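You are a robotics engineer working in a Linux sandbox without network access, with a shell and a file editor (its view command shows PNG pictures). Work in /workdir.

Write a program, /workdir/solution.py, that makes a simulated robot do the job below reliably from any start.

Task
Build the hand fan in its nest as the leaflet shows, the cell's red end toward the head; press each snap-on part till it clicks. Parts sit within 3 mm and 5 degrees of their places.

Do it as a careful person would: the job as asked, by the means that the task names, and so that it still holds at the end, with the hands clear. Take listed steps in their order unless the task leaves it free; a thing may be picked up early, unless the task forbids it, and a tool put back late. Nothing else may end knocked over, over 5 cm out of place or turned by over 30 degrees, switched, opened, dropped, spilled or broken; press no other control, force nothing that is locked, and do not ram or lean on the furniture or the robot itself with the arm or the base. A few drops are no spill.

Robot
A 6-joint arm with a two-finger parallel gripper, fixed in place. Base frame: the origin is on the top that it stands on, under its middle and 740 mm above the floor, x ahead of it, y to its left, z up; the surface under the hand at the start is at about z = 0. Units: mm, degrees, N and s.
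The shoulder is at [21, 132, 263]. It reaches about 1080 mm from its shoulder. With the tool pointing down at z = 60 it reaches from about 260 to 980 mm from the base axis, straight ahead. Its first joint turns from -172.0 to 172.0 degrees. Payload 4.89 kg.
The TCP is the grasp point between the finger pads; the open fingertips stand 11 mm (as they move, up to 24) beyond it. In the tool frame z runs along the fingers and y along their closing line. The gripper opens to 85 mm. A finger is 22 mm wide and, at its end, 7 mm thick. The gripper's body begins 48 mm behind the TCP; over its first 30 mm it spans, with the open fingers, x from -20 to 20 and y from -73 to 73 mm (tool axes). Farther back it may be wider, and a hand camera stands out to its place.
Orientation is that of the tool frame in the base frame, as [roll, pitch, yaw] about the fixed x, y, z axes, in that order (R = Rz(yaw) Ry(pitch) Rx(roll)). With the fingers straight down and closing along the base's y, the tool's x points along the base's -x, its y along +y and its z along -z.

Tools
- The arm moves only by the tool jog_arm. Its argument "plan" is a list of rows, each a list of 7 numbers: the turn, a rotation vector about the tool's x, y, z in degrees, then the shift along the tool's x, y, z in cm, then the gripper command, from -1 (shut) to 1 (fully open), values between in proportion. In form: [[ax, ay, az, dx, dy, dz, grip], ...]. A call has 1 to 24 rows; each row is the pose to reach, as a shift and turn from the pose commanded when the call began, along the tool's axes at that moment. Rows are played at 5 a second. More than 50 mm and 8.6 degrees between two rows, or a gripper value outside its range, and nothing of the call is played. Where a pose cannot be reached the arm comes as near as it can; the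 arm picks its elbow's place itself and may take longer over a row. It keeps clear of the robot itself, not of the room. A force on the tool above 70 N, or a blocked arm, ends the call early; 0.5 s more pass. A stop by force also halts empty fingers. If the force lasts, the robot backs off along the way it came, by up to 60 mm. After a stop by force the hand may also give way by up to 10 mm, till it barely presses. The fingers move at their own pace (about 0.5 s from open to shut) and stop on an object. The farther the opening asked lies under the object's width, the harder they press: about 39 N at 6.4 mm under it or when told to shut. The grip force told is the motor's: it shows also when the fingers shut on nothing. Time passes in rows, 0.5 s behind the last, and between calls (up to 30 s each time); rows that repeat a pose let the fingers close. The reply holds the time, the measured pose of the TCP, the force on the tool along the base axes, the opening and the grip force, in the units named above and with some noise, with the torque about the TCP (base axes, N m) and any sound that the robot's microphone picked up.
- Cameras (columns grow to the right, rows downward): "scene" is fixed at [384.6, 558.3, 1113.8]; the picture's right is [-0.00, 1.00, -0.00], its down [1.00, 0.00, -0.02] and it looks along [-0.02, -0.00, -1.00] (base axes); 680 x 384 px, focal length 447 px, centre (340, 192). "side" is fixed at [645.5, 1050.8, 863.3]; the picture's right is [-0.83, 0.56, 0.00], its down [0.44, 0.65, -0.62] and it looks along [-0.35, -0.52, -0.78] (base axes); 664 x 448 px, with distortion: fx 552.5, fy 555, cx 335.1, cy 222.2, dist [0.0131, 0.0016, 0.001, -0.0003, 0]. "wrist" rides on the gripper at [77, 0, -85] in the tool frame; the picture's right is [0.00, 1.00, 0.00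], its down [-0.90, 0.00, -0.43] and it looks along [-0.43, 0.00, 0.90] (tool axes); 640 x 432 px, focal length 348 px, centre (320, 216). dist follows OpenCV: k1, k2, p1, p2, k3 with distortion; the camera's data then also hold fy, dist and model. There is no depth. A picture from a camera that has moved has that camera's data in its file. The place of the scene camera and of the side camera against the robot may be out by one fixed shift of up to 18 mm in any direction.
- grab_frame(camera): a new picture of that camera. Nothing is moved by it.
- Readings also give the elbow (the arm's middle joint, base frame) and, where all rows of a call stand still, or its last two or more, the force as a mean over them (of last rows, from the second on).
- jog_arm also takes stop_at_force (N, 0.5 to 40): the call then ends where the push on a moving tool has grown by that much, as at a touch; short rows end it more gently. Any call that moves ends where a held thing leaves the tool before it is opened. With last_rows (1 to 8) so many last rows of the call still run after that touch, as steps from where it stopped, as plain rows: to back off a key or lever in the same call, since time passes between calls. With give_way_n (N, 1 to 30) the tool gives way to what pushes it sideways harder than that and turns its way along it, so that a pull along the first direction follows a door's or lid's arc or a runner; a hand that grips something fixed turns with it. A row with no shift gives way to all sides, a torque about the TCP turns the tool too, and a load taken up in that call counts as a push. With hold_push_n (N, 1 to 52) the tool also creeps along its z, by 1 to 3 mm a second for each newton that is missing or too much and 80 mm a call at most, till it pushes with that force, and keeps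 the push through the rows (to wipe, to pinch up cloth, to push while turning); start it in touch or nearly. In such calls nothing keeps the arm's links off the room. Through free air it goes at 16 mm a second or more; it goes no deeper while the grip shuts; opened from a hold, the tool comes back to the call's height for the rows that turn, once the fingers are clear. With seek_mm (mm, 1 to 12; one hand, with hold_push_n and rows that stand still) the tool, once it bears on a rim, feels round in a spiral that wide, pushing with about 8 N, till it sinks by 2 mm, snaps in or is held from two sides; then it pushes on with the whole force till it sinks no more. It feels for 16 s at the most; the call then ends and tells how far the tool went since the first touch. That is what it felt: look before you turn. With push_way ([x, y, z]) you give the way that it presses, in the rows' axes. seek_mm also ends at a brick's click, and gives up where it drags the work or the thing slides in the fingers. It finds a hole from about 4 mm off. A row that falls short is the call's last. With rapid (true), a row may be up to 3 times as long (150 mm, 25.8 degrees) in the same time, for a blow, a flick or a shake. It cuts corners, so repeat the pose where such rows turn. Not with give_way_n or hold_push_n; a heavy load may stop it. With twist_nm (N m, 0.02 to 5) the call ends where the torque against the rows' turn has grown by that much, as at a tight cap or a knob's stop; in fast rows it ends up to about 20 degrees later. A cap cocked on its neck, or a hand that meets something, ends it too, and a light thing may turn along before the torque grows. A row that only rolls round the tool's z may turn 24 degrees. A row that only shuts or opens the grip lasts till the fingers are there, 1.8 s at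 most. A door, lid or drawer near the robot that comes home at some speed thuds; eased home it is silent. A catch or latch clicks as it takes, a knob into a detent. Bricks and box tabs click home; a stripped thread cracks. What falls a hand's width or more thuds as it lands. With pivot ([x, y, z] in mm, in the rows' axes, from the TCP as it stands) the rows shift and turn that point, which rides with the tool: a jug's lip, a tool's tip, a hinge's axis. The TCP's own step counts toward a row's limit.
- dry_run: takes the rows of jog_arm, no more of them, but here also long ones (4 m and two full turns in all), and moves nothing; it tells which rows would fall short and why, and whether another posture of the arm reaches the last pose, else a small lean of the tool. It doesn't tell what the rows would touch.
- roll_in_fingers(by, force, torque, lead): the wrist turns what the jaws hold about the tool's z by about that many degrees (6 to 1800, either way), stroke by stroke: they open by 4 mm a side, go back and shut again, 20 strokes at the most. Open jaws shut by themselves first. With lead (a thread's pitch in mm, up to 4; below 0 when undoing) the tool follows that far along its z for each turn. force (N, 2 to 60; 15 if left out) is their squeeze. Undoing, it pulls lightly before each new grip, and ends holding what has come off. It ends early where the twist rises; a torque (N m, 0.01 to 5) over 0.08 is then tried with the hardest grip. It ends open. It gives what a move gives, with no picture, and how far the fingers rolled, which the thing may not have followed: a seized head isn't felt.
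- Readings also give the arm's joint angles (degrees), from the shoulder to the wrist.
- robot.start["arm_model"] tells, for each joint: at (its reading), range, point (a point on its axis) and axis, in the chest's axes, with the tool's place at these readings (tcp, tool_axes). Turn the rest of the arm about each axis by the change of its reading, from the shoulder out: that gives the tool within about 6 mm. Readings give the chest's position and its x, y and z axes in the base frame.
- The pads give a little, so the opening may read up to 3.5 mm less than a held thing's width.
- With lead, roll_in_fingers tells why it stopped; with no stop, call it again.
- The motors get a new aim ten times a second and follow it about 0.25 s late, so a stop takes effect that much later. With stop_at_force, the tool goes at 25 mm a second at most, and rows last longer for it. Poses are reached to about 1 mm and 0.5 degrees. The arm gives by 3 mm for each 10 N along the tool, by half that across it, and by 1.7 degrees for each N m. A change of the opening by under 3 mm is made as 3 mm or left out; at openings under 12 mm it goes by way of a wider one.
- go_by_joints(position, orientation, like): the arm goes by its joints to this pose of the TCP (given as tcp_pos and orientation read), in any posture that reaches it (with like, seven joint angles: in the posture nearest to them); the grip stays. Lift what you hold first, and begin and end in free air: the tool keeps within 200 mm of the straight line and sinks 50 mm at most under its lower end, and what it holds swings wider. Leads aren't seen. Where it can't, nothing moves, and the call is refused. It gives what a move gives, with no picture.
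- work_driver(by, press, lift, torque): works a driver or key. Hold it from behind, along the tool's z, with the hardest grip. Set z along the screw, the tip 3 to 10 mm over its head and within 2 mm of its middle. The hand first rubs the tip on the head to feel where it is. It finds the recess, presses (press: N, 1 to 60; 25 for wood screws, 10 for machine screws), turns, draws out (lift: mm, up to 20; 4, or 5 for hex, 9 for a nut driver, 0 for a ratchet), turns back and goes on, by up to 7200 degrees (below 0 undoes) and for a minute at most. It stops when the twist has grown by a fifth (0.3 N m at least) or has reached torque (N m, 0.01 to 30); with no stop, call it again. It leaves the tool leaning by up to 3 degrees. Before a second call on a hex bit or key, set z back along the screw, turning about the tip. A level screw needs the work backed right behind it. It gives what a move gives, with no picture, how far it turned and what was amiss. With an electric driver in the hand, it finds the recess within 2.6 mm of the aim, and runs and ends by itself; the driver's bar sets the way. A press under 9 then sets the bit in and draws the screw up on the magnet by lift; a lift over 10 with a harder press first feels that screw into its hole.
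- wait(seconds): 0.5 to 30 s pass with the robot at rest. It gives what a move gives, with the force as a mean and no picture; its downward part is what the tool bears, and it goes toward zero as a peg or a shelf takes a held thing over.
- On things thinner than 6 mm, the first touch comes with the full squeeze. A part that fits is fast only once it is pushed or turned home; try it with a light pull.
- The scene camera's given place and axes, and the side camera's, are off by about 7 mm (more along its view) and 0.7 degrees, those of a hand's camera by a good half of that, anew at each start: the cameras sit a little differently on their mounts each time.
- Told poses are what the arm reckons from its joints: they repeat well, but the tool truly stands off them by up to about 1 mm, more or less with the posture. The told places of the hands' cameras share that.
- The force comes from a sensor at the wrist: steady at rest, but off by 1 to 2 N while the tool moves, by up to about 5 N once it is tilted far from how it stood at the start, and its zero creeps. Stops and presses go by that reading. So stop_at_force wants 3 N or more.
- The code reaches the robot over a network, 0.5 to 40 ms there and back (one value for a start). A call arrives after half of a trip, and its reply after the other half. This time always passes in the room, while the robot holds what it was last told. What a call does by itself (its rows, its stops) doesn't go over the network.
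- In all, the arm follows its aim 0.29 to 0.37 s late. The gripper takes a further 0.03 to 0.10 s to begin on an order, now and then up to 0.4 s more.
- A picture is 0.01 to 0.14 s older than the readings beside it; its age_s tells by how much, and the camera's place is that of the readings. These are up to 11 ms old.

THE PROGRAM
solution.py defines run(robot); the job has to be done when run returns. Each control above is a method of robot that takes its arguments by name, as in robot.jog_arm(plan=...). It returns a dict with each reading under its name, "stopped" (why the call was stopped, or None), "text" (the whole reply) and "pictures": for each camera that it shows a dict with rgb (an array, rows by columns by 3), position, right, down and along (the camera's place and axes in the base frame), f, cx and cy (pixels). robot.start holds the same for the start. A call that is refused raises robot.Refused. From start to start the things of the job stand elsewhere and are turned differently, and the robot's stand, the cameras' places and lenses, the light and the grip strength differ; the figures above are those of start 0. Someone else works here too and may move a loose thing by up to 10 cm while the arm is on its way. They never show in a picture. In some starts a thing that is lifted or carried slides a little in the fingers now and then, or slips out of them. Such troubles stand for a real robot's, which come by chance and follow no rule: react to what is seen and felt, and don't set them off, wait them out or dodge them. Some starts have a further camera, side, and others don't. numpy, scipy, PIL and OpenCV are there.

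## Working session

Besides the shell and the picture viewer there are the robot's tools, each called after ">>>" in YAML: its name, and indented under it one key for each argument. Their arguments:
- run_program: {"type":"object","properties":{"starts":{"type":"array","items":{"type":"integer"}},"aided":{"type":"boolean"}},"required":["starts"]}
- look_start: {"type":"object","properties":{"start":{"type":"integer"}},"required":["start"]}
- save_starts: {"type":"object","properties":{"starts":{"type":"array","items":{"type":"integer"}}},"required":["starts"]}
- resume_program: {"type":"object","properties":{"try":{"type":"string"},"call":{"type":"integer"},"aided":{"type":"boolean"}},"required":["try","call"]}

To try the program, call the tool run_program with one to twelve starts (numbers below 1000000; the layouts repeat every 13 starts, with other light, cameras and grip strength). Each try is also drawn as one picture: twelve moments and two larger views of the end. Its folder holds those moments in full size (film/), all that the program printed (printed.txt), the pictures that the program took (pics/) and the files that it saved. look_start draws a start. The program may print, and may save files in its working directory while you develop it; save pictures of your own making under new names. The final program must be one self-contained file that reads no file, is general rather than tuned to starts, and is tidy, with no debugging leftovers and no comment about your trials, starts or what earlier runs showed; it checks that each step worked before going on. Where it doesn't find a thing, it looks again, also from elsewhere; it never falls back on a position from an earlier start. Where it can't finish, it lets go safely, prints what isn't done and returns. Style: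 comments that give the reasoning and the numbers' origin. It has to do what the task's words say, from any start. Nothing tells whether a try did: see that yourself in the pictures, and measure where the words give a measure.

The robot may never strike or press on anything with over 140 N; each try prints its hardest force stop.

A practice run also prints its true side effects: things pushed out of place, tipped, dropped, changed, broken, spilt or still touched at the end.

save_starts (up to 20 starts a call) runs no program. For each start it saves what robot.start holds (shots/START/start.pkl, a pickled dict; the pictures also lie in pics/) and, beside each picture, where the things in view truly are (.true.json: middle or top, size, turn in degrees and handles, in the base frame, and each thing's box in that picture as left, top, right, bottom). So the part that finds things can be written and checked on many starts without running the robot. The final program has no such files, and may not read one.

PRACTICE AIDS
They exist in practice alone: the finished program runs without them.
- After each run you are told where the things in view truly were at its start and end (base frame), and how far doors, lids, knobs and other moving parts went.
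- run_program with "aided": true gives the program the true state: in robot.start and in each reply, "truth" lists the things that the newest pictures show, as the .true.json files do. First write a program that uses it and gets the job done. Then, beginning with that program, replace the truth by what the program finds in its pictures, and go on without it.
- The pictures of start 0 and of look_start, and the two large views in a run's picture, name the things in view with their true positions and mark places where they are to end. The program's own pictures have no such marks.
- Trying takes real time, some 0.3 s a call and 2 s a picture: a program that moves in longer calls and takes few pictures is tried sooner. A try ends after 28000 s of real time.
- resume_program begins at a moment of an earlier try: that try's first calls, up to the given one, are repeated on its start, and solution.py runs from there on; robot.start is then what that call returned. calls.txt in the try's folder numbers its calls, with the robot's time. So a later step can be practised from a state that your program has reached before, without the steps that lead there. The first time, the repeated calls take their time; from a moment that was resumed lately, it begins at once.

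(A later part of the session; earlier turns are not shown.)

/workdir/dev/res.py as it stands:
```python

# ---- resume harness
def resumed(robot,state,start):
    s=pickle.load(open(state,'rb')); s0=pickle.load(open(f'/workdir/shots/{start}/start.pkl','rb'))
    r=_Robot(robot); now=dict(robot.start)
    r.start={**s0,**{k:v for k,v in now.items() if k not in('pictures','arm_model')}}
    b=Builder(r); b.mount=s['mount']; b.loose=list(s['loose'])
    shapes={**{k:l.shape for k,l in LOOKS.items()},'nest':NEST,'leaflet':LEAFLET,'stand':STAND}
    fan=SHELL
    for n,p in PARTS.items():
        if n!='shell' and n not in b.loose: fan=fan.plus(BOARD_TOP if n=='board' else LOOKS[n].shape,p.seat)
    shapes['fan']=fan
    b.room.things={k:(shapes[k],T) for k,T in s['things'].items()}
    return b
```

```bash
cd /workdir && wc -l src/*.py dev/wrap.py dev/res.py && cat mk.sh
```

```text
   75 src/a_geo.py
   96 src/b_shape.py
  119 src/c_models.py
  251 src/d_vision.py
  199 src/e_arm.py
  115 src/f_room.py
  146 src/g_find.py
  261 src/h_job.py
  226 src/i_hand.py
  245 src/j_build.py
  111 dev/wrap.py
   14 dev/res.py
 1858 total
#!/bin/bash
# mk.sh [dev]  -> solution.py
cd /workdir
if [ "$1" = dev ]; then cat src/[a-z]_*.py dev/wrap.py $2 > solution.py; else cat src/[a-z]_*.py > solution.py; fi
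python3 -c "import ast;ast.parse(open('/workdir/solution.py').read())" && wc -l solution.py
```

```bash
cd /workdir && cat src/a_geo.py src/b_shape.py src/c_models.py
```

```text
import collections
import contextlib
import copy
import functools
import itertools

import cv2
import numpy as np
from scipy.spatial import ConvexHull
from scipy.spatial.transform import Rotation

# ---------------------------------------------------------------- geometry
# Poses are 4 x 4 matrices; lengths are in mm and angles in degrees.

X, Y, Z = np.eye(3)
inv = np.linalg.inv
norm = np.linalg.norm


def unit(v):
    return np.asarray(v, float) / norm(v)


def pose(place=(0, 0, 0), axes=np.eye(3)):
    T = np.eye(4)
    T[:3, :3], T[:3, 3] = axes, place
    return T


def shift(x=0, y=0, z=0):
    return pose((x, y, z))


def turn(axis, degrees):
    return pose(axes=Rotation.from_rotvec(unit(axis) * degrees, degrees=True).as_matrix())


def nudge(six):
    """The pose for a shift (first three numbers) and a rotation vector (last three)."""
    return pose(six[:3], Rotation.from_rotvec(six[3:], degrees=True).as_matrix())


def six_of(T):
    return np.r_[T[:3, 3], Rotation.from_matrix(T[:3, :3]).as_rotvec(degrees=True)]


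def apply(T, points):
    return np.asarray(points, float) @ T[:3, :3].T + T[:3, 3]


def at(T):
    return T[:3, 3].copy()


def heading(degrees):
    return np.array([np.cos(np.radians(degrees)), np.sin(np.radians(degrees)), 0])


def bearing(v):
    return np.degrees(np.arctan2(v[1], v[0]))


def flat(place, yaw, z=0):
    """The upright pose at height z over or under a place."""
    return shift(place[0], place[1], z) @ turn(Z, yaw)


def apart(A, B):
    """Distance and angle between two poses."""
    six = six_of(inv(A) @ B)
    return norm(six[:3]), norm(six[3:])


DOWN = turn(X, 180)  # fingers straight down, closing along y, the camera on the +x side


# ---------------------------------------------------------------- shapes

def rectangle(x0, x1, y0, y1, z):
    return np.array([(x0, y0, z), (x1, y0, z), (x1, y1, z), (x0, y1, z)], float)


def box(x0, x1, y0, y1, z0, z1):
    return np.vstack([rectangle(x0, x1, y0, y1, z0), rectangle(x0, x1, y0, y1, z1)])


def circle(radius, z, x=0, y=0):
    sides = int(np.clip(3 * radius, 12, 64))
    # Widened so that the middles of the sides, where edges are sampled, lie on the circle.
    radius = radius / np.cos(np.pi / sides)
    return np.array([radius * heading(360 * k / sides) + (x, y, z) for k in range(sides)])


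def cylinder(radius, z0, z1, x=0, y=0):
    return np.vstack([circle(radius, z0, x, y), circle(radius, z1, x, y)])


def faces(corners):
    """The planes that bound the convex hull of the corners."""
    return np.unique(ConvexHull(corners).equations.round(5), axis=0)


def hidden(points, eye, solids):
    """Which points lie in, or seen from the eye behind, one of the convex solids."""
    result = np.zeros(len(points), bool)
    for planes in solids:
        # Each solid is shrunk by 0.15 mm so that it does not hide its own edges.
        a = points @ planes[:, :3].T + planes[:, 3] + 0.15
        b = planes[:, :3] @ eye + planes[:, 3] + 0.15
        crossing = a / np.where(a == b, 1e-9, a - b)
        enters = np.where(a > 0, np.where(b < a, crossing, 9), 0).max(1)
        leaves = np.where((b > 0) & (b > a), crossing, 1).min(1)
        result |= enters < leaves
    return result


class Shape:
    """A thing's edges, sampled at a spacing, and the room that it takes.

    solids are convex pieces, given by their corners, whose edges show; marks and undersides are loops of edges on
    faces that look up and down; screens only hide edges. The room is that of the solids and screens, or the bulk.
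    """

    def __init__(self, spacing, solids=(), marks=(), screens=(), undersides=(), bulk=()):
        samples = []

        def edge(a, b, left, right, sharp):
            count = max(1, round(norm(b - a) / spacing))
            for k in range(count):
                samples.append([*(a + (b - a) * (k + 0.5) / count), *unit(b - a), *left, *right, sharp])

        for corners in solids:
            hull = ConvexHull(corners)
            normals = hull.equations[:, :3]
            for i, j in ((i, j) for i, row in enumerate(hull.neighbors) for j in row if i < j):
                if normals[i] @ normals[j] < 0.99999:
                    a, b = corners[np.intersect1d(hull.simplices[i], hull.simplices[j])]
                    # Two faces that both show differ enough in shade only at a bend of over 50 degrees.
                    edge(a, b, normals[i], normals[j], normals[i] @ normals[j] < 0.64)
        for loops, normal in ((marks, Z), (undersides, -Z)):
            for a, b in (side for loop in loops for side in zip(loop, np.roll(loop, -1, axis=0))):
                edge(a, b, normal, normal, True)
        self.samples = np.array(samples)
        self.solids = [faces(corners) for corners in (*solids, *screens)]
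        self.bodies = list(bulk) or [*solids, *screens]
        self.corners = np.vstack(self.bodies)
        self.middle = (self.corners.min(0) + self.corners.max(0)) / 2
        self.radius = norm(self.corners - self.middle, axis=1).max()

    def placed(self, T):
        return [apply(T, body) for body in self.bodies]

    def plus(self, other, T):
        """This shape with another fixed to it at the pose T."""
        both = copy.copy(self)
        points, *directions, sharp = np.split(other.samples, [3, 6, 9, 12], axis=1)
        moved = np.hstack([apply(T, points), *(d @ T[:3, :3].T for d in directions), sharp])
        both.samples = np.vstack([self.samples, moved])
        both.solids = self.solids + [planes @ inv(T) for planes in other.solids]
        both.bodies = self.bodies + other.placed(T)
        both.corners = np.vstack(both.bodies)
        return both

    def edges(self, eye):
        """Points and directions of the edges that show from the eye (in the shape's frame)."""
        points, tangents, left, right, sharp = np.split(self.samples, [3, 6, 9, 12], axis=1)
        first, second = (((eye - points) * n).sum(1) > 0 for n in (left, right))
        shows = (first != second) | (first & (sharp[:, 0] > 0))
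        shows[shows] = ~hidden(points[shows], eye, self.solids)
        return points[shows], tangents[shows]


# ---------------------------------------------------------------- the things
# Sizes were measured in calibrated pictures. Unless noted, a thing's origin is the middle of its
# underside, z is up, and x points toward the fan's head once the thing is fitted.

def extruded(x0, x1, profile):
    """A bar along x whose cross-section is the (y, z) profile and its mirror image."""
    return np.array([(x, sign * y, z) for x in (x0, x1) for sign in (1, -1) for y, z in profile])


def chamfered(radius, z0, z1, chamfer, x=0):
    return np.vstack([cylinder(radius, z0, z1 - chamfer, x), circle(radius - chamfer, z1, x)])


# The robot's own slab, pedestal and pole, in the base frame.
STAND = Shape(50, [box(-110, 150, -215, 130, 68, 104), cylinder(100, 0, 68, 30), cylinder(30, 104, 700, -70, -170)])
# Nest: origin on the bench under the ring's centre.
NEST_TOP = 12.2
NEST_PIECES = [box(-185, 59.8, -64.7, 64.7, 0, NEST_TOP), cylinder(50, NEST_TOP, 22.2),
               box(-67, -53, -18.3, 18.3, NEST_TOP, 23)]
NEST = Shape(3, NEST_PIECES, bulk=NEST_PIECES + [box(-135, -122, 18 * s, 28 * s, 0, 33) for s in (1, -1)])
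# Leaflet: origin at the middle of its front foot; it leans back, toward +x, by 35 degrees.
LEAFLET = Shape(6, marks=[np.array([(0, -210, 1), (0, 210, 1), (185, 210, 265), (185, -210, 265)])],
                bulk=[box(0.7 * (z - 12), 193, -210, 210, 0, z) for z in range(12, 277, 12)])
REST = Shape(3, [box(-101, 101, -52, 52, 0, 6), box(-76, -64, -22, 22, 6, 16.5)])
# Shell: origin under the head's centre. Its rim and the top of its handle are what shows well.
BOWL = [np.array([r * heading(a + side) + z * Z for side in (0, 15) for r, z in ((37, 8), (41, 8), (41, 43), (46, 43))])
        for a in range(0, 360, 15)] + [cylinder(37, 0, 8.5)]
TROUGH = [box(-135, -44, -18.1, 18.1, 11, 15), box(-140, -133, -18.1, 18.1, 11, 26),
          *(box(-135, -44, 16.3 * s, 18.1 * s, 11, 26) for s in (1, -1))]
SHELL = Shape(2, [np.vstack([circle(46.1, 42.6), circle(46, 37.4)])],
              [circle(40.9, 43.4), rectangle(-135.3, -47, -18.1, 18.1, 26.1), rectangle(-133.2, -47, -16.3, 16.3, 26.1)],
              [cylinder(44, 14, 41.9)], bulk=BOWL + TROUGH)
MOTOR = Shape(1, [np.vstack([circle(11.6, 0), circle(11.95, 15.8)]), cylinder(1, 17, 24)], [circle(3.15, 16.7)])
BLADE = np.array([(-2.3, 10.9, 8.9), (-8, 18.5, 9), (-11.6, 23.7, 9), (-12.4, 27.8, 9), (-11.3, 32.3, 9),
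                  (-6.9, 33.4, 7.7), (0, 34.3, 5.4), (7.6, 33, 3.3), (12.2, 27.7, 2.6), (13.6, 20.7, 2.6),
                  (11.4, 14.8, 2.6), (7, 8.4, 2.2)])
BLADES, HUB = [apply(turn(Z, 72 * k), BLADE) for k in range(5)], chamfered(10.9, 0, 17.5, 0.9)
ROTOR = Shape(1.5, [], BLADES + [circle(10, 17.5)], [HUB], BLADES + [circle(10.9, 0)], [HUB, cylinder(34.5, 2, 9.2)])
# Board: upright, its chamfered edge down and its components toward -x.
SOCKET = box(-4, -0.8, -4.25, 4.25, 11.2, 17.6)
BOARD = Shape(1, [extruded(-0.8, 0.8, [(12, 0), (13, 1), (13, 19.8)]), SOCKET], screens=[box(-5, -0.8, -8, 8, 2, 8)])
# Of a board that stands in a slot, only the top edge and the socket under it show clearly.
BOARD_TOP = Shape(1, [SOCKET], [rectangle(-0.8, 0.8, -13, 13, 19.8)], BOARD.bodies[:1])
# Cell: origin at its centre, the red end toward +x.
CELL = Shape(1.5, [apply(turn(Y, 90), chamfered(9.1, 19, 32.5, 0.5)),
                   apply(turn(Y, -90), chamfered(9.1, -19, 32.5, 0.5))])
COVER = Shape(1.5, [extruded(-44.4, 44.4, [(18.1, 3.4), (18.1, 9), (16, 12.8), (11.3, 14.8)]),
                    chamfered(3, 14.8, 20.5, 0.6, 20.1)], [circle(0.9, 14.8, 2.1, y) for y in (-5, 0, 5)],
              undersides=[rectangle(-42.7, 44.4, -15.5, 15.5, 1)])
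KNOB = Shape(1, [cylinder(8.1, 0, 9.3)], undersides=[circle(3.4, 0)])
# Tail loop: origin under the slotted face.
TAIL = Shape(1.2, [extruded(-10.1, 0, [(17, 0), (17, 19.9), (11.7, 24.3)]), box(-23.5, -18.4, -16.6, 16.6, 0, 8),
                   *(box(-18.4, -10.1, 13.6 * s, 16.6 * s, 0, 8) for s in (1, -1)), box(-0.1, 0, -3.3, 3.3, 0, 14)])
GUARD = Shape(2, [cylinder(40.2, 0.9, 3.9)], [circle(36.9, 3.9), circle(15.3, 3.7), circle(11, 12.9)],
              [chamfered(12, 3.7, 12.9, 1)], [circle(36.9, 0.9), circle(15.3, 0.9)])
CAP = Shape(1.2, [cylinder(16.1, 0, 10.3)], undersides=[circle(12.3, 0)])
# Cell holder: its slot for the board runs along x through two pairs of posts.
HOLDER = Shape(1.5, [box(-50, 50, -40, 40, 0, 6.2)]
               + [box(x, x + 5.3, 1.1 * s, 4 * s, 6.2, 14.3) for x in (-42, -15.2) for s in (1, -1)])
SLOTS = [shift(-26, 0, 6.2) @ turn(Z, side) for side in (90, -90)]

# How the loose things lie about: their colour and the height at which most of it shows, the turn after which they
# look the same (0: any), their pose over a level frame, how far they may be off it in height, roll and pitch, the
# piece that has the colour, if not all of it has, and how far they can tip over when they fall.
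Look = collections.namedtuple('Look', 'shape colour height period lying play patch tumble',
                              defaults=(shift(), (0.15, 0, 0), None, 180))
LOOKS = dict(
    # The shell may lie on the bench, on its rest or half on each.
    shell=Look(SHELL, 'grey', 33, 360, shift(z=2) @ turn(Y, -2), (3, 3, 4), tumble=30),
    rest=Look(REST, 'blue', 6, 360, tumble=0),
    holder=Look(HOLDER, 'blue', 6, 360, tumble=0),
    # The cell's sleeve is as green as the bench, so the cell is sought by its red end.
    cell=Look(CELL, 'red', 18, 360, shift(-25.75, 0, 9.2), patch=CELL.bodies[0]),
    rotor=Look(ROTOR, 'blue', 7, 72),
    knob=Look(KNOB, 'blue', 6, 0),
    guard=Look(GUARD, 'grey', 4, 0),
    cover=Look(COVER, 'grey', 10, 360),
    cap=Look(CAP, 'grey', 6, 0),
    motor=Look(MOTOR, 'grey', 10, 0),
    tail=Look(TAIL, 'grey', 12, 360),
    # The board lies on its components, its top edge toward +x.
    board=Look(BOARD, 'green', 6, 360, shift(z=5.4) @ turn(Y, 4.5) @ turn(Z, 180) @ turn(Y, -90) @ shift(z=-10)))
BOARD_ON_BACK = shift(z=0.8) @ turn(Y, 90) @ shift(z=-10)
STANDING_BOARD = Look(BOARD_TOP, 'grey', 18, 360, patch=rectangle(-4, -0.8, -4.25, 4.25, 17.6))

# The parts in the leaflet's order. x, tips: where on the part the fingertips go, so that they stay clear of the
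# shell; width: what the pads hold there; top: the height of the face to press on; seat: the part's pose in the
# shell (the shell's in the nest); mouth: its height there where it first comes near anything on the way down.
Part = collections.namedtuple('Part', 'x tips width top seat mouth')
PARTS = dict(
    shell=Part(-85, 13, 36.2, None, shift(0, 0, NEST_TOP), 24),
    motor=Part(0, 7, 23.9, 16, shift(0, 0, 4.5), 11),
    rotor=Part(0, 9.5, 21.6, 17.5, shift(0, 0, 21), 32),
    board=Part(-5, 13.5, 26, None, shift(-53.9, 0, 12.9), 26),
    cell=Part(0, -2, 18.2, 9.1, shift(-96.5, 0, 21.5), 33),
    cover=Part(0, 3.5, 36.2, 14.8, shift(-90.9, 0, 22.3), 31),
    knob=Part(0, 2.5, 15.8, 9.3, shift(-70.8, 0, 36.4), 43),
    tail=Part(-12, 4, 34.4, 24.3, shift(-135.8, 0, 11), 37),
    guard=Part(0, 5.5, 24, 12.9, shift(0, 0, 39.1), 44),
    cap=Part(0, 2.5, 31.8, 10.3, shift(0, 0, 42.1), 52))


def all_round(z, width):
    return [(shift(z=z) @ turn(Z, yaw), width) for yaw in range(0, 180, 15)]


# Where a part that has fallen can be pinched: poses whose y axis runs from pad to pad, and the width there.
PINCHES = dict(
    shell=[(shift(x, 0, 20), 36.2) for x in (-85, -70, -105)],
    motor=all_round(8, 23.9) + all_round(13, 23.9),
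    rotor=all_round(14, 21.6) + all_round(6, 66),
    board=[(shift(z=z), 26) for z in (10, 4, 16)] + [(shift(z=10) @ turn(X, 90), 19.8)],
    cell=[(shift(x) @ turn(X, roll), 18.2) for x in (0, -15, 15) for roll in (0, 20, -20)],
    cover=[(shift(x, 0, 7), 36.2) for x in (0, -25, 30)] + [(shift(-10, 0, 7.4) @ turn(X, 90), 14.8)],
    knob=all_round(4.7, 15.8),
    tail=[(shift(-5, 0, 10), 34.4), (shift(-17, 0, 4), 33.2), (shift(-11.75, 0, 4) @ turn(Z, 90), 23.5)],
    guard=all_round(9, 24) + all_round(2.4, 80.4),
    cap=all_round(5.2, 31.8))
```

```bash
cd /workdir && cat src/d_vision.py src/e_arm.py
```

```text
# ---------------------------------------------------------------- pictures

# Maps of the bench cover all that the arm reaches, in cells of 2 mm; columns run along x and rows along y.
MESH, EXTENT, MAP = 2, 1100, (1101, 1101)


def cells(points):
    return np.clip((np.asarray(points)[..., :2] + EXTENT) / MESH, 0, MAP[0] - 1).round().astype(np.int32)


def disc(radius):
    size = 2 * round(radius / MESH) + 1
    return cv2.getStructuringElement(cv2.MORPH_ELLIPSE, (size, size))


# The hand camera in the tool frame, from the robot's data sheet.
CAMERA = pose((77, 0, -85), np.array([[0, 1, 0], [-0.90277, 0, -0.43013], [-0.43013, 0, 0.90277]]).T)


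def reach_of_tips(gap):
    """How far the fingertips stand beyond the TCP: they swing on 57 mm links (11 mm open, 24.6 at most)."""
    return 11.2 + 0.96 * (np.sqrt(57.15 ** 2 - (gap / 2 - 4.9) ** 2) - 43.05)


def finger_boxes(gap):
    """Pad, finger and links of each side, as boxes in the tool frame."""
    tip, y = reach_of_tips(gap), gap / 2
    side = [box(-11, 11, y, y + 7.5, tip - 38, tip),
            np.vstack([rectangle(-8, 8, y + 7, y + 9, tip - 10), box(-8, 8, y + 7, y + 21, tip - 55, tip - 22)]),
            np.vstack([rectangle(-19, 19, y - 1, y + 27, tip - 40), rectangle(-20, 20, 5, 73, -55)])]
    return [corners * (1, sign, 1) for corners in side for sign in (1, -1)]


class View:
    """A picture with its camera; for the hand camera, also the correction to its told pose, the TCP and the gap."""

    def __init__(self, picture, mount=np.eye(4), tcp=None, gap=None):
        self.rgb = picture['rgb'].astype(np.float32)
        self.size = np.array(self.rgb.shape[1::-1])
        axes = Rotation.from_matrix(np.array([picture[k] for k in ('right', 'down', 'along')]).T)
        self.told = pose(picture['position'], axes.as_matrix())
        if tcp is not None:
            # The told places of the camera and of the TCP disagree by up to 1 mm; moves go by the TCP's.
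            self.told[:3, 3] += tcp - at(self.told @ inv(CAMERA))
        self.camera = self.told @ mount
        self.hand = self.told @ inv(CAMERA)
        self.focal = np.array([picture['f'], picture.get('fy', picture['f'])])
        self.centre = np.array([picture['cx'], picture['cy']]) - 0.5
        self.robot = STAND.bodies + ([] if gap is None else [apply(self.hand, body) for body in finger_boxes(gap)])
        self.screens = [faces(body) for body in self.robot]
        smooth = cv2.GaussianBlur(self.rgb, (0, 0), 0.7)
        self.slopes = [cv2.Sobel(smooth, -1, dx, 1 - dx, scale=1 / 8) for dx in (1, 0)]
        # Most of a picture is plain, so the median slope tells the grain; an edge has to stand well over it.
        self.faint = 0.8 + 2 * np.median(norm(self.slopes[0], axis=2))

    def hide(self, shape, T):
        """From now on, edges behind the shape at the pose T are not expected to show."""
        self.screens += [planes @ inv(T) for planes in shape.solids]

    def project(self, points, camera=None):
        local = apply(inv(self.camera if camera is None else camera), points)
        return self.centre + self.focal * local[..., :2] / np.maximum(local[..., 2:], 1)

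    def inside(self, pixels, margin=3):
        return ((pixels > margin) & (pixels < self.size - 1 - margin)).all(-1)

    @property
    def matrix(self):
        """Takes points of the base frame to pixels, both in homogeneous form."""
        return np.vstack([np.c_[np.diag(self.focal), self.centre], Z]) @ inv(self.camera)[:3]

    @property
    def rays(self):
        """The direction in which each pixel looks."""
        pixels = np.dstack(np.meshgrid(*map(np.arange, self.size)))
        return np.dstack([(pixels - self.centre) / self.focal, np.ones(self.size[::-1])]) @ self.camera[:3, :3].T

    def plan(self, image, z):
        """An image of this view's size redrawn on the map, as if all that it shows lay at the height z."""
        places = np.array([[MESH, 0, -EXTENT], [0, MESH, -EXTENT], [0, 0, z], [0, 0, 1]])
        return cv2.warpPerspective(image.astype(np.float32), self.matrix @ places, MAP,
                                   flags=cv2.INTER_LINEAR | cv2.WARP_INVERSE_MAP)

    def silhouette(self, bodies, brush=5):
        """Which pixels the convex bodies (corners in the base frame) take up, painted with a brush that wide."""
        mask = np.zeros(self.size[::-1], np.uint8)
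        for body in bodies:
            depth = apply(inv(self.camera), body)[:, 2] - 10
            ahead = body[depth > 0]
            # What reaches behind the camera is cut off 10 mm before it.
            cuts = [a + (b - a) * p / (p - q) for a, p in zip(ahead, depth[depth > 0])
                    for b, q in zip(body[depth <= 0], depth[depth <= 0])]
            if len(ahead):
                cv2.fillConvexPoly(mask, cv2.convexHull(self.project([*ahead, *cuts]).round().astype(np.int32)), 1)
        return cv2.dilate(mask, np.ones((brush, brush))) > 0

    def colours(self):
        """For each pixel, from 0 to 1, how much it looks like each material; brightness does not count."""
        r, g, b = np.log(cv2.GaussianBlur(self.rgb, (0, 0), 0.8) + 5).transpose(2, 0, 1)

        def over(value, limit):
            return np.clip(0.5 + (value - limit) / 0.1, 0, 1)

        # As (r - g, b - g) the bench reads about (-0.6, -0.17), white and grey (0, 0), the blue things (-0.4, 0.3
        # or more) and the board (-0.6, -0.35). Glare draws each toward white. The board's green is only some 0.16
        # yellower than the bench's, which colour casts could undo, so it is judged against the bench.
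        yellow = g - b + 0.25 * (r - g)
        bench = np.median(np.append(yellow[(g - r > 0.3) & (g > b)], 0))
        return dict(grey=over(r - g, -0.17) * over(g - r, -0.35) * over(g - b, -0.12), red=over(r - g, 0.45),
                    blue=over(b - g, 0.08), green=over(yellow - bench, 0.09) * over(g - r, 0.17))

    def clarity(self):
        """How well each pixel shows the bench: best straight under the camera, not at all behind the robot."""
        steepness = np.maximum(-self.rays[..., 2] / norm(self.rays, axis=2), 0)
        return steepness ** 8 * (steepness > 0.5) * ~self.silhouette(self.robot)

    def tint(self, bodies, colour):
        """The share of the bodies' silhouette that has the colour, as far as the robot leaves it in sight."""
        mask = self.silhouette(bodies, 1) & ~self.silhouette(self.robot)
        return self.colours[colour][mask].sum() / (mask.sum() + 10)

    def outline(self, shape, T):
        """The shape's edge points that should show, with their pixels and the edges' normals there."""
        points, tangents = shape.edges(apply(inv(T), at(self.camera)))
        pixels = self.project(apply(T, points))
        along = self.project(apply(T, points + 0.1 * tangents)) - pixels
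        normals = along[:, ::-1] * (-1, 1) / (norm(along, axis=1, keepdims=True) + 1e-9)
        keep = self.inside(pixels) & ~hidden(apply(T, points), at(self.camera), self.screens)
        return points[keep], pixels[keep], normals[keep]

    def changes(self, earlier):
        """For each pixel, from 0 to 1, how much it shows something else than an earlier view from the same place."""
        places = at(self.camera) + self.rays * (25 - self.camera[2, 3]) / self.rays[..., 2:]
        then = cv2.remap(earlier.rgb, earlier.project(places).astype(np.float32), None, cv2.INTER_LINEAR,
                         borderMode=cv2.BORDER_REPLICATE)
        # The shell's play in the nest may have moved its edges and its fine grille by a pixel or two.
        now, then = (np.log(cv2.GaussianBlur(rgb, (0, 0), 1.5) + 25) for rgb in (self.rgb, then))
        now -= np.median(now - then, axis=(0, 1))  # the exposure varies
        excess = now - np.clip(now, cv2.erode(then, np.ones((3, 3))), cv2.dilate(then, np.ones((3, 3))))
        # A change of hue cannot be a shadow, so it counts threefold.
        change = abs(excess).max(2) + 2 * np.ptp(excess, axis=2)
        return np.clip(change / 0.15 - 0.3, 0, 1) * ~self.silhouette(self.robot)

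    def keep(self, mask):
        """Forgets all edges but those in or next to the mask."""
        mask = cv2.dilate(mask.astype(np.uint8), np.ones((5, 5)))[..., None]
        self.slopes = [slope * mask for slope in self.slopes]

    def directions(self, blur=0):
        """The edges' directions as double angles: a match scores 1, texture averages 0, and contrast hardly counts."""
        gx, gy = self.slopes
        xx, xy, yy = (gx * gx).sum(2), (gx * gy).sum(2), (gy * gy).sum(2)
        field = np.dstack([xx - yy, 2 * xy]) / (xx + yy + 4 * self.faint ** 2)[..., None]
        return cv2.GaussianBlur(field, (0, 0), blur) if blur else field

    def nearest_edges(self, pixels, normals, reach):
        """For each pixel, the offset along its normal to the best edge within reach (nan if none)."""
        steps = np.arange(-reach - 0.5, reach + 0.6, 0.5)
        where = (pixels[:, None] + steps[:, None] * normals[:, None]).astype(np.float32)
        gx, gy = (cv2.remap(g, where, None, cv2.INTER_CUBIC) for g in self.slopes)
        nx, ny = normals.T[:, :, None, None]
        across, along = norm(gx * nx + gy * ny, axis=2), norm(gx * ny - gy * nx, axis=2)
        before, here, after = across[:, :-2], across[:, 1:-1], across[:, 2:]
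        peak = (here >= before) & (here > after) & (here > self.faint) & (here > 1.5 * along[:, 1:-1])
        merit = peak * here / (here + 3 * self.faint) * (1 - 0.6 * (steps[1:-1] / reach) ** 2)
        best = np.arange(len(pixels)), merit.argmax(1)
        vertex = 0.25 * (before - after)[best] / np.minimum((before - 2 * here + after)[best], -1e-6)
        return np.where(peak[best], steps[1:-1][best[1]] + vertex, np.nan)


def lattice(radius, step, height=0):
    """Shifts a step apart, within a radius sideways and a height up and down."""
    level, upright = (np.arange(-(span // step), span // step + 1) * step for span in (radius, height))
    return np.array([p for p in itertools.product(level, level, upright) if norm(p[:2]) <= radius])


def distinct(pixels):
    """The numbers of those pixels that are left when each square of four keeps one."""
    return np.sort(np.unique(pixels // 2 @ (1, 1000), return_index=True)[1])


def search(views, shape, guesses, shifts, blur=0):
    """Tries each guess with all the shifts; gives the poses whose edges best follow the pictures', best first."""
    fields, results = [view.directions(blur) for view in views], []
    for T in guesses:
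        scores = np.zeros(len(shifts))
        for view, field in zip(views, fields):
            points, pixels, normals = view.outline(shape, T)
            count = len(distinct(pixels))
            if count:
                some = distinct(pixels)[np.linspace(0, count - 1, min(count, 160 // len(views))).astype(int)]
                lens = view.matrix.astype(np.float32)
                starts, steps = lens[:, :3] @ apply(T, points[some]).T + lens[:, 3:], lens[:, :3] @ shifts.T
                u, v, w = starts.astype(np.float32)[:, :, None] + steps.astype(np.float32)[:, None]
                nx, ny = normals[some].T
                found = cv2.remap(field, u / w, v / w, cv2.INTER_LINEAR)
                scores += ((nx * nx - ny * ny) @ found[..., 0] + 2 * nx * ny @ found[..., 1]) * count / len(some)
        results.append((scores.max(), pose(shifts[scores.argmax()]) @ T))
    return [T for _, T in sorted(results, key=lambda result: -result[0])]


def refine(views, shape, T, freedom, reaches=(3, 2, 1.5), frame=None, mount_freedom=(0,) * 6, seen=None):
    """Fits the shape's pose to the edges in the views.

    freedom holds how far the pose may plausibly be off along and about each axis of the frame (0: not at all;
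    the frame is the shape's own if none is given), mount_freedom the same for the hand camera, which is then corrected in the views.
    seen may give for each view the pose at which the shape appears in it, if that is far from T.
    Gives the pose and the support: the share of the shape's edges that the pictures show within a pixel.
    """
    spread = np.r_[freedom, mount_freedom].astype(float)
    free = np.flatnonzero(spread)
    cameras = [view.camera for view in views]
    frame = T if frame is None else frame
    x, support = np.zeros(12), 0

    def moved(x):
        return frame @ nudge(x[:6]) @ inv(frame) @ T

    for reach in reaches:
        matches, expected = [], 0
        for view, camera, start in zip(views, cameras, seen or [moved(x)] * len(views)):
            points, pixels, normals = view.outline(shape, start)
            expected += len(points)
            if len(points):
                offsets = view.nearest_edges(pixels, normals, reach)
                ok = ~np.isnan(offsets)
                matches.append((view, camera, points[ok], (pixels * normals).sum(1)[ok] + offsets[ok], normals[ok]))
        if sum(len(match[2]) for match in matches) < 12:
            return T, 0

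        def misses(x):
            placed, mount = moved(x), nudge(x[6:])
            return np.concatenate([(view.project(apply(placed, points), camera @ mount) * normals).sum(1) - found
                                   for view, camera, points, found, normals in matches])

        for _ in range(4):
            r = misses(x)
            J = np.stack([(misses(x + 0.01 * np.eye(12)[i]) - r) / 0.01 for i in free], axis=1)
            # Cauchy weights drop false edges. Neighbouring samples err alike, so 40 count as independent per view.
            scale = max(0.4, reach / 4, np.median(np.abs(r)))
            w = min(1, 40 * len(views) / len(r)) / (0.4 ** 2 * (1 + (r / scale) ** 2))
            x[free] -= np.linalg.solve(J.T @ (w[:, None] * J) + np.diag(spread[free] ** -2),
                                       J.T @ (w * r) + x[free] / spread[free] ** 2)
        for view, camera in zip(views, cameras):
            view.camera = camera @ nudge(x[6:])
        support, seen = (np.abs(misses(x)) < 1).sum() / expected, None
    return moved(x), support


# ---------------------------------------------------------------- the arm

class Trouble(Exception):
    """A step did not work out; a fresh attempt may."""


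class Missing(Exception):
    """The job cannot go on."""


WIDEST = 85  # the gripper's full opening
STIFFNESS = 10 / 3  # N for each mm that the arm gives along the tool; twice that across it


def between(A, B, step=45, twist=8):
    """Poses along the straight line from A to B, no farther apart than a row may be."""
    six = six_of(inv(A) @ B)
    count = int(max(1, np.ceil(norm(six[:3]) / step), np.ceil(norm(six[3:]) / twist)))
    return [A @ nudge(six * k / count) for k in range(1, count + 1)]


class Linkage:
    """The arm's geometry in its usual posture; the link lengths are those of the arm model."""

    def __init__(self, start):
        model = start['arm_model']
        self.origin = np.add(model['point'][0], start['chest position'])
        self.limits = np.delete(model['range'], 2, axis=0)  # the third of the seven joints is a dummy
        self.limits[2] = 20, 160  # a straighter elbow moves the hand poorly; a sharper one meets the robot's body

    def solve(self, T):
        """Joint angles and the centres of the two elbow and three wrist housings; None if out of reach."""
        x, _, z, place = T[:3].T
        wrist = place - 242.1 * z - self.origin
        if norm(wrist[:2]) < 160:
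            return None
        j1 = bearing(wrist) - np.degrees(np.arcsin(134 / norm(wrist[:2])))
        out, side = heading(j1), heading(j1 + 90)
        if abs(z @ side) > 0.9:
            return None
        back = unit(np.cross(side, z))
        u, v = (wrist + 100 * back) @ out, (wrist + 100 * back)[2]
        cosine = (u * u + v * v - 425 ** 2 - 392 ** 2) / (2 * 425 * 392)
        if abs(cosine) > 1:
            return None
        j3 = np.arccos(cosine)
        j2 = np.arctan2(u, v) - np.arctan2(392 * np.sin(j3), 425 + 392 * cosine)
        j4 = j2 + j3 + np.arctan2(-back[2], -back @ out)
        j6 = np.arctan2(np.cross(back, x) @ z, back @ x)
        joints = np.r_[j1, np.degrees([j2, j3, j4, np.arccos(z @ side), j6])]
        elbow = 425 * (np.sin(j2) * out + np.cos(j2) * Z)
        return joints, self.origin + [elbow + 138 * side, elbow, wrist + 100 * back - 134 * side, wrist + 100 * back, wrist]

    def margin(self, T):
        """How many degrees the joints stay from their limits at T (negative if it cannot be reached)."""
        solution = self.solve(T)
        if solution is None:
            return -99
        room = np.minimum(solution[0] - self.limits[:, 0], self.limits[:, 1] - solution[0])
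        return room.min()

    def axes(self, joints):
        j1, j2, j3, j4, j5, j6 = joints
        return (turn(Z, j1) @ turn(Y, j2 + j3 - j4) @ turn(X, 90 - j5) @ turn(Z, 180 - j6) @ DOWN)[:3, :3]

    def at_ease(self, T):
        """T moved toward or away from the base to where the hand can turn and rise freely."""
        wrist = (at(T) - 242.1 * T[:3, 2] - self.origin) * (1, 1, 0)
        return pose(unit(wrist) * np.clip(norm(wrist), 420, 750) - wrist) @ T

    def swing(self, A, B):
        """Poses from A to B round the base, with the wrist turning the way that its limits allow."""
        joints = [self.solve(T)[0] for T in (A, B)]
        wrists = [at(T) - 242.1 * T[:3, 2] - self.origin for T in (A, B)]
        polar = [np.array([norm(w[:2]), bearing(w), at(T)[2]]) for w, T in zip(wrists, (A, B))]

        def point(t):
            radius, angle, height = polar[0] + (polar[1] - polar[0]) * t
            axes = self.axes(joints[0] + (joints[1] - joints[0]) * t)
            place = self.origin + radius * heading(angle) + 242.1 * axes[:, 2]
            return pose((place[0], place[1], height), axes)

        fine = [point(t) for t in np.linspace(0, 1, 9)]
        count = int(np.ceil(8 * max((np.array(apart(P, Q)) / (45, 8)).max() for P, Q in zip(fine, fine[1:]))))
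        return [point(k / count) for k in range(1, count)] + [B]


class Arm:
    """Moves the tool to poses in the base frame. Rows count from the commanded pose, so that is tracked."""

    def __init__(self, robot):
        self.robot, self.reading = robot, robot.start
        self.linkage = Linkage(robot.start)
        self.goal, self.opening = self.pose, self.gap
        self.clicked, self.tare = False, np.zeros(3)

    @property
    def pose(self):
        axes = Rotation.from_euler('xyz', self.reading['orientation'], degrees=True)
        return pose(self.reading['tcp_pos'], axes.as_matrix())

    @property
    def gap(self):
        return self.reading['finger_gap']

    @property
    def force(self):
        """The force on the tool, against the reading when it last began to feel its way."""
        return self.reading['wrist_force'] - self.tare

    @property
    def push(self):
        return self.force[2]

    def rows(self, poses):
        rows, last = [], np.zeros(3)
        for T in poses:
            step, twist = np.split(six_of(inv(self.goal) @ T), 2)
            # Past half a revolution, a rotation vector has to grow on and not flip.
            last = twist - 360 * unit(twist) if norm(twist - last) > 200 else twist
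            rows.append(np.r_[last, step / 10, min(1, 2 * self.opening / WIDEST - 1)].tolist())
        return rows

    def accepts(self, poses):
        """Whether the robot, which alone knows its own body and stand, can pass through the poses."""
        some = np.unique(np.linspace(len(poses) - 1, 0, 24).round().astype(int))
        return 'fall short' not in self.robot.dry_run(plan=self.rows([poses[k] for k in some]))['text']

    def call(self, poses, **options):
        """Plays one call's rows; True if the touch that was asked for ended them."""
        try:
            self.reading = self.robot.jog_arm(plan=self.rows(poses), **options)
        except self.robot.Refused as refusal:
            raise Trouble(str(refusal)) from refusal
        self.clicked |= 'snap' in str(self.reading.get('heard'))
        stopped = self.reading['stopped']
        if 'seek_mm' in options:
            self.goal = self.pose
        elif not stopped:
            self.goal = poses[-1]
        elif 'as was asked' in stopped:
            way = unit(at(poses[-1]) - at(self.goal))
            self.goal = pose(way * (way @ (at(self.pose) - at(self.goal)))) @ self.goal
            return True
        else:
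            self.goal = self.pose
            raise Trouble(stopped)
        return False

    def follow(self, poses):
        """Goes through the poses, in free air."""
        while poses:
            # Beyond half a revolution the rows' rotation vectors would lie farther apart than their poses.
            batch = list(itertools.takewhile(lambda T: apart(self.goal, T)[1] < 170, poses[:24]))
            poses = poses[len(batch):]
            self.call(batch)
            distance, angle = apart(self.goal, self.pose)
            if distance > 6 or angle > 4:
                self.goal = self.pose
                raise Trouble('the arm fell short of a pose')
            if distance > 1 or angle > 0.5:
                # Poses are reached to 1 mm and 0.5 degrees; more than that is drift in the tracking.
                self.goal = self.goal @ nudge(0.7 * six_of(inv(self.goal) @ self.pose))
                poses = between(self.goal, poses[0]) + poses[1:] if poses else []

    def move(self, T, step=45):
        self.follow(between(self.goal, T, step))

    def settle(self, T):
        """Goes to T and takes out what is left of the sideways error; the arm ignores steps under 0.8 mm."""
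        self.move(shift(z=2) @ T, 10)
        self.tare += self.force
        for _ in range(3):
            miss = (at(T) - at(self.pose)) * (1, 1, 0)
            if norm(miss) < 0.25:
                break
            self.call([pose(miss - 0.8 * Z) @ self.goal])

    def feel(self, depth, step=1.5):
        """Goes down to the height depth, or until the push on the tool has grown by 4 N."""
        self.tare += self.force
        poses = between(self.goal, shift(z=depth - self.pose[2, 3]) @ self.goal, step)
        for first in range(0, len(poses), 24):
            if self.call(poses[first:first + 24], stop_at_force=4):
                break

    def ease(self):
        """Takes the push off, so that nothing springs when the fingers open."""
        for _ in range(3):
            if self.push > 4:
                self.call([shift(z=self.push / STIFFNESS) @ self.goal])

    def rise(self, height):
        self.move(shift(z=height) @ self.goal, 15)

    def grip(self, opening):
        self.opening = max(0, opening)
        self.call([self.goal])
```

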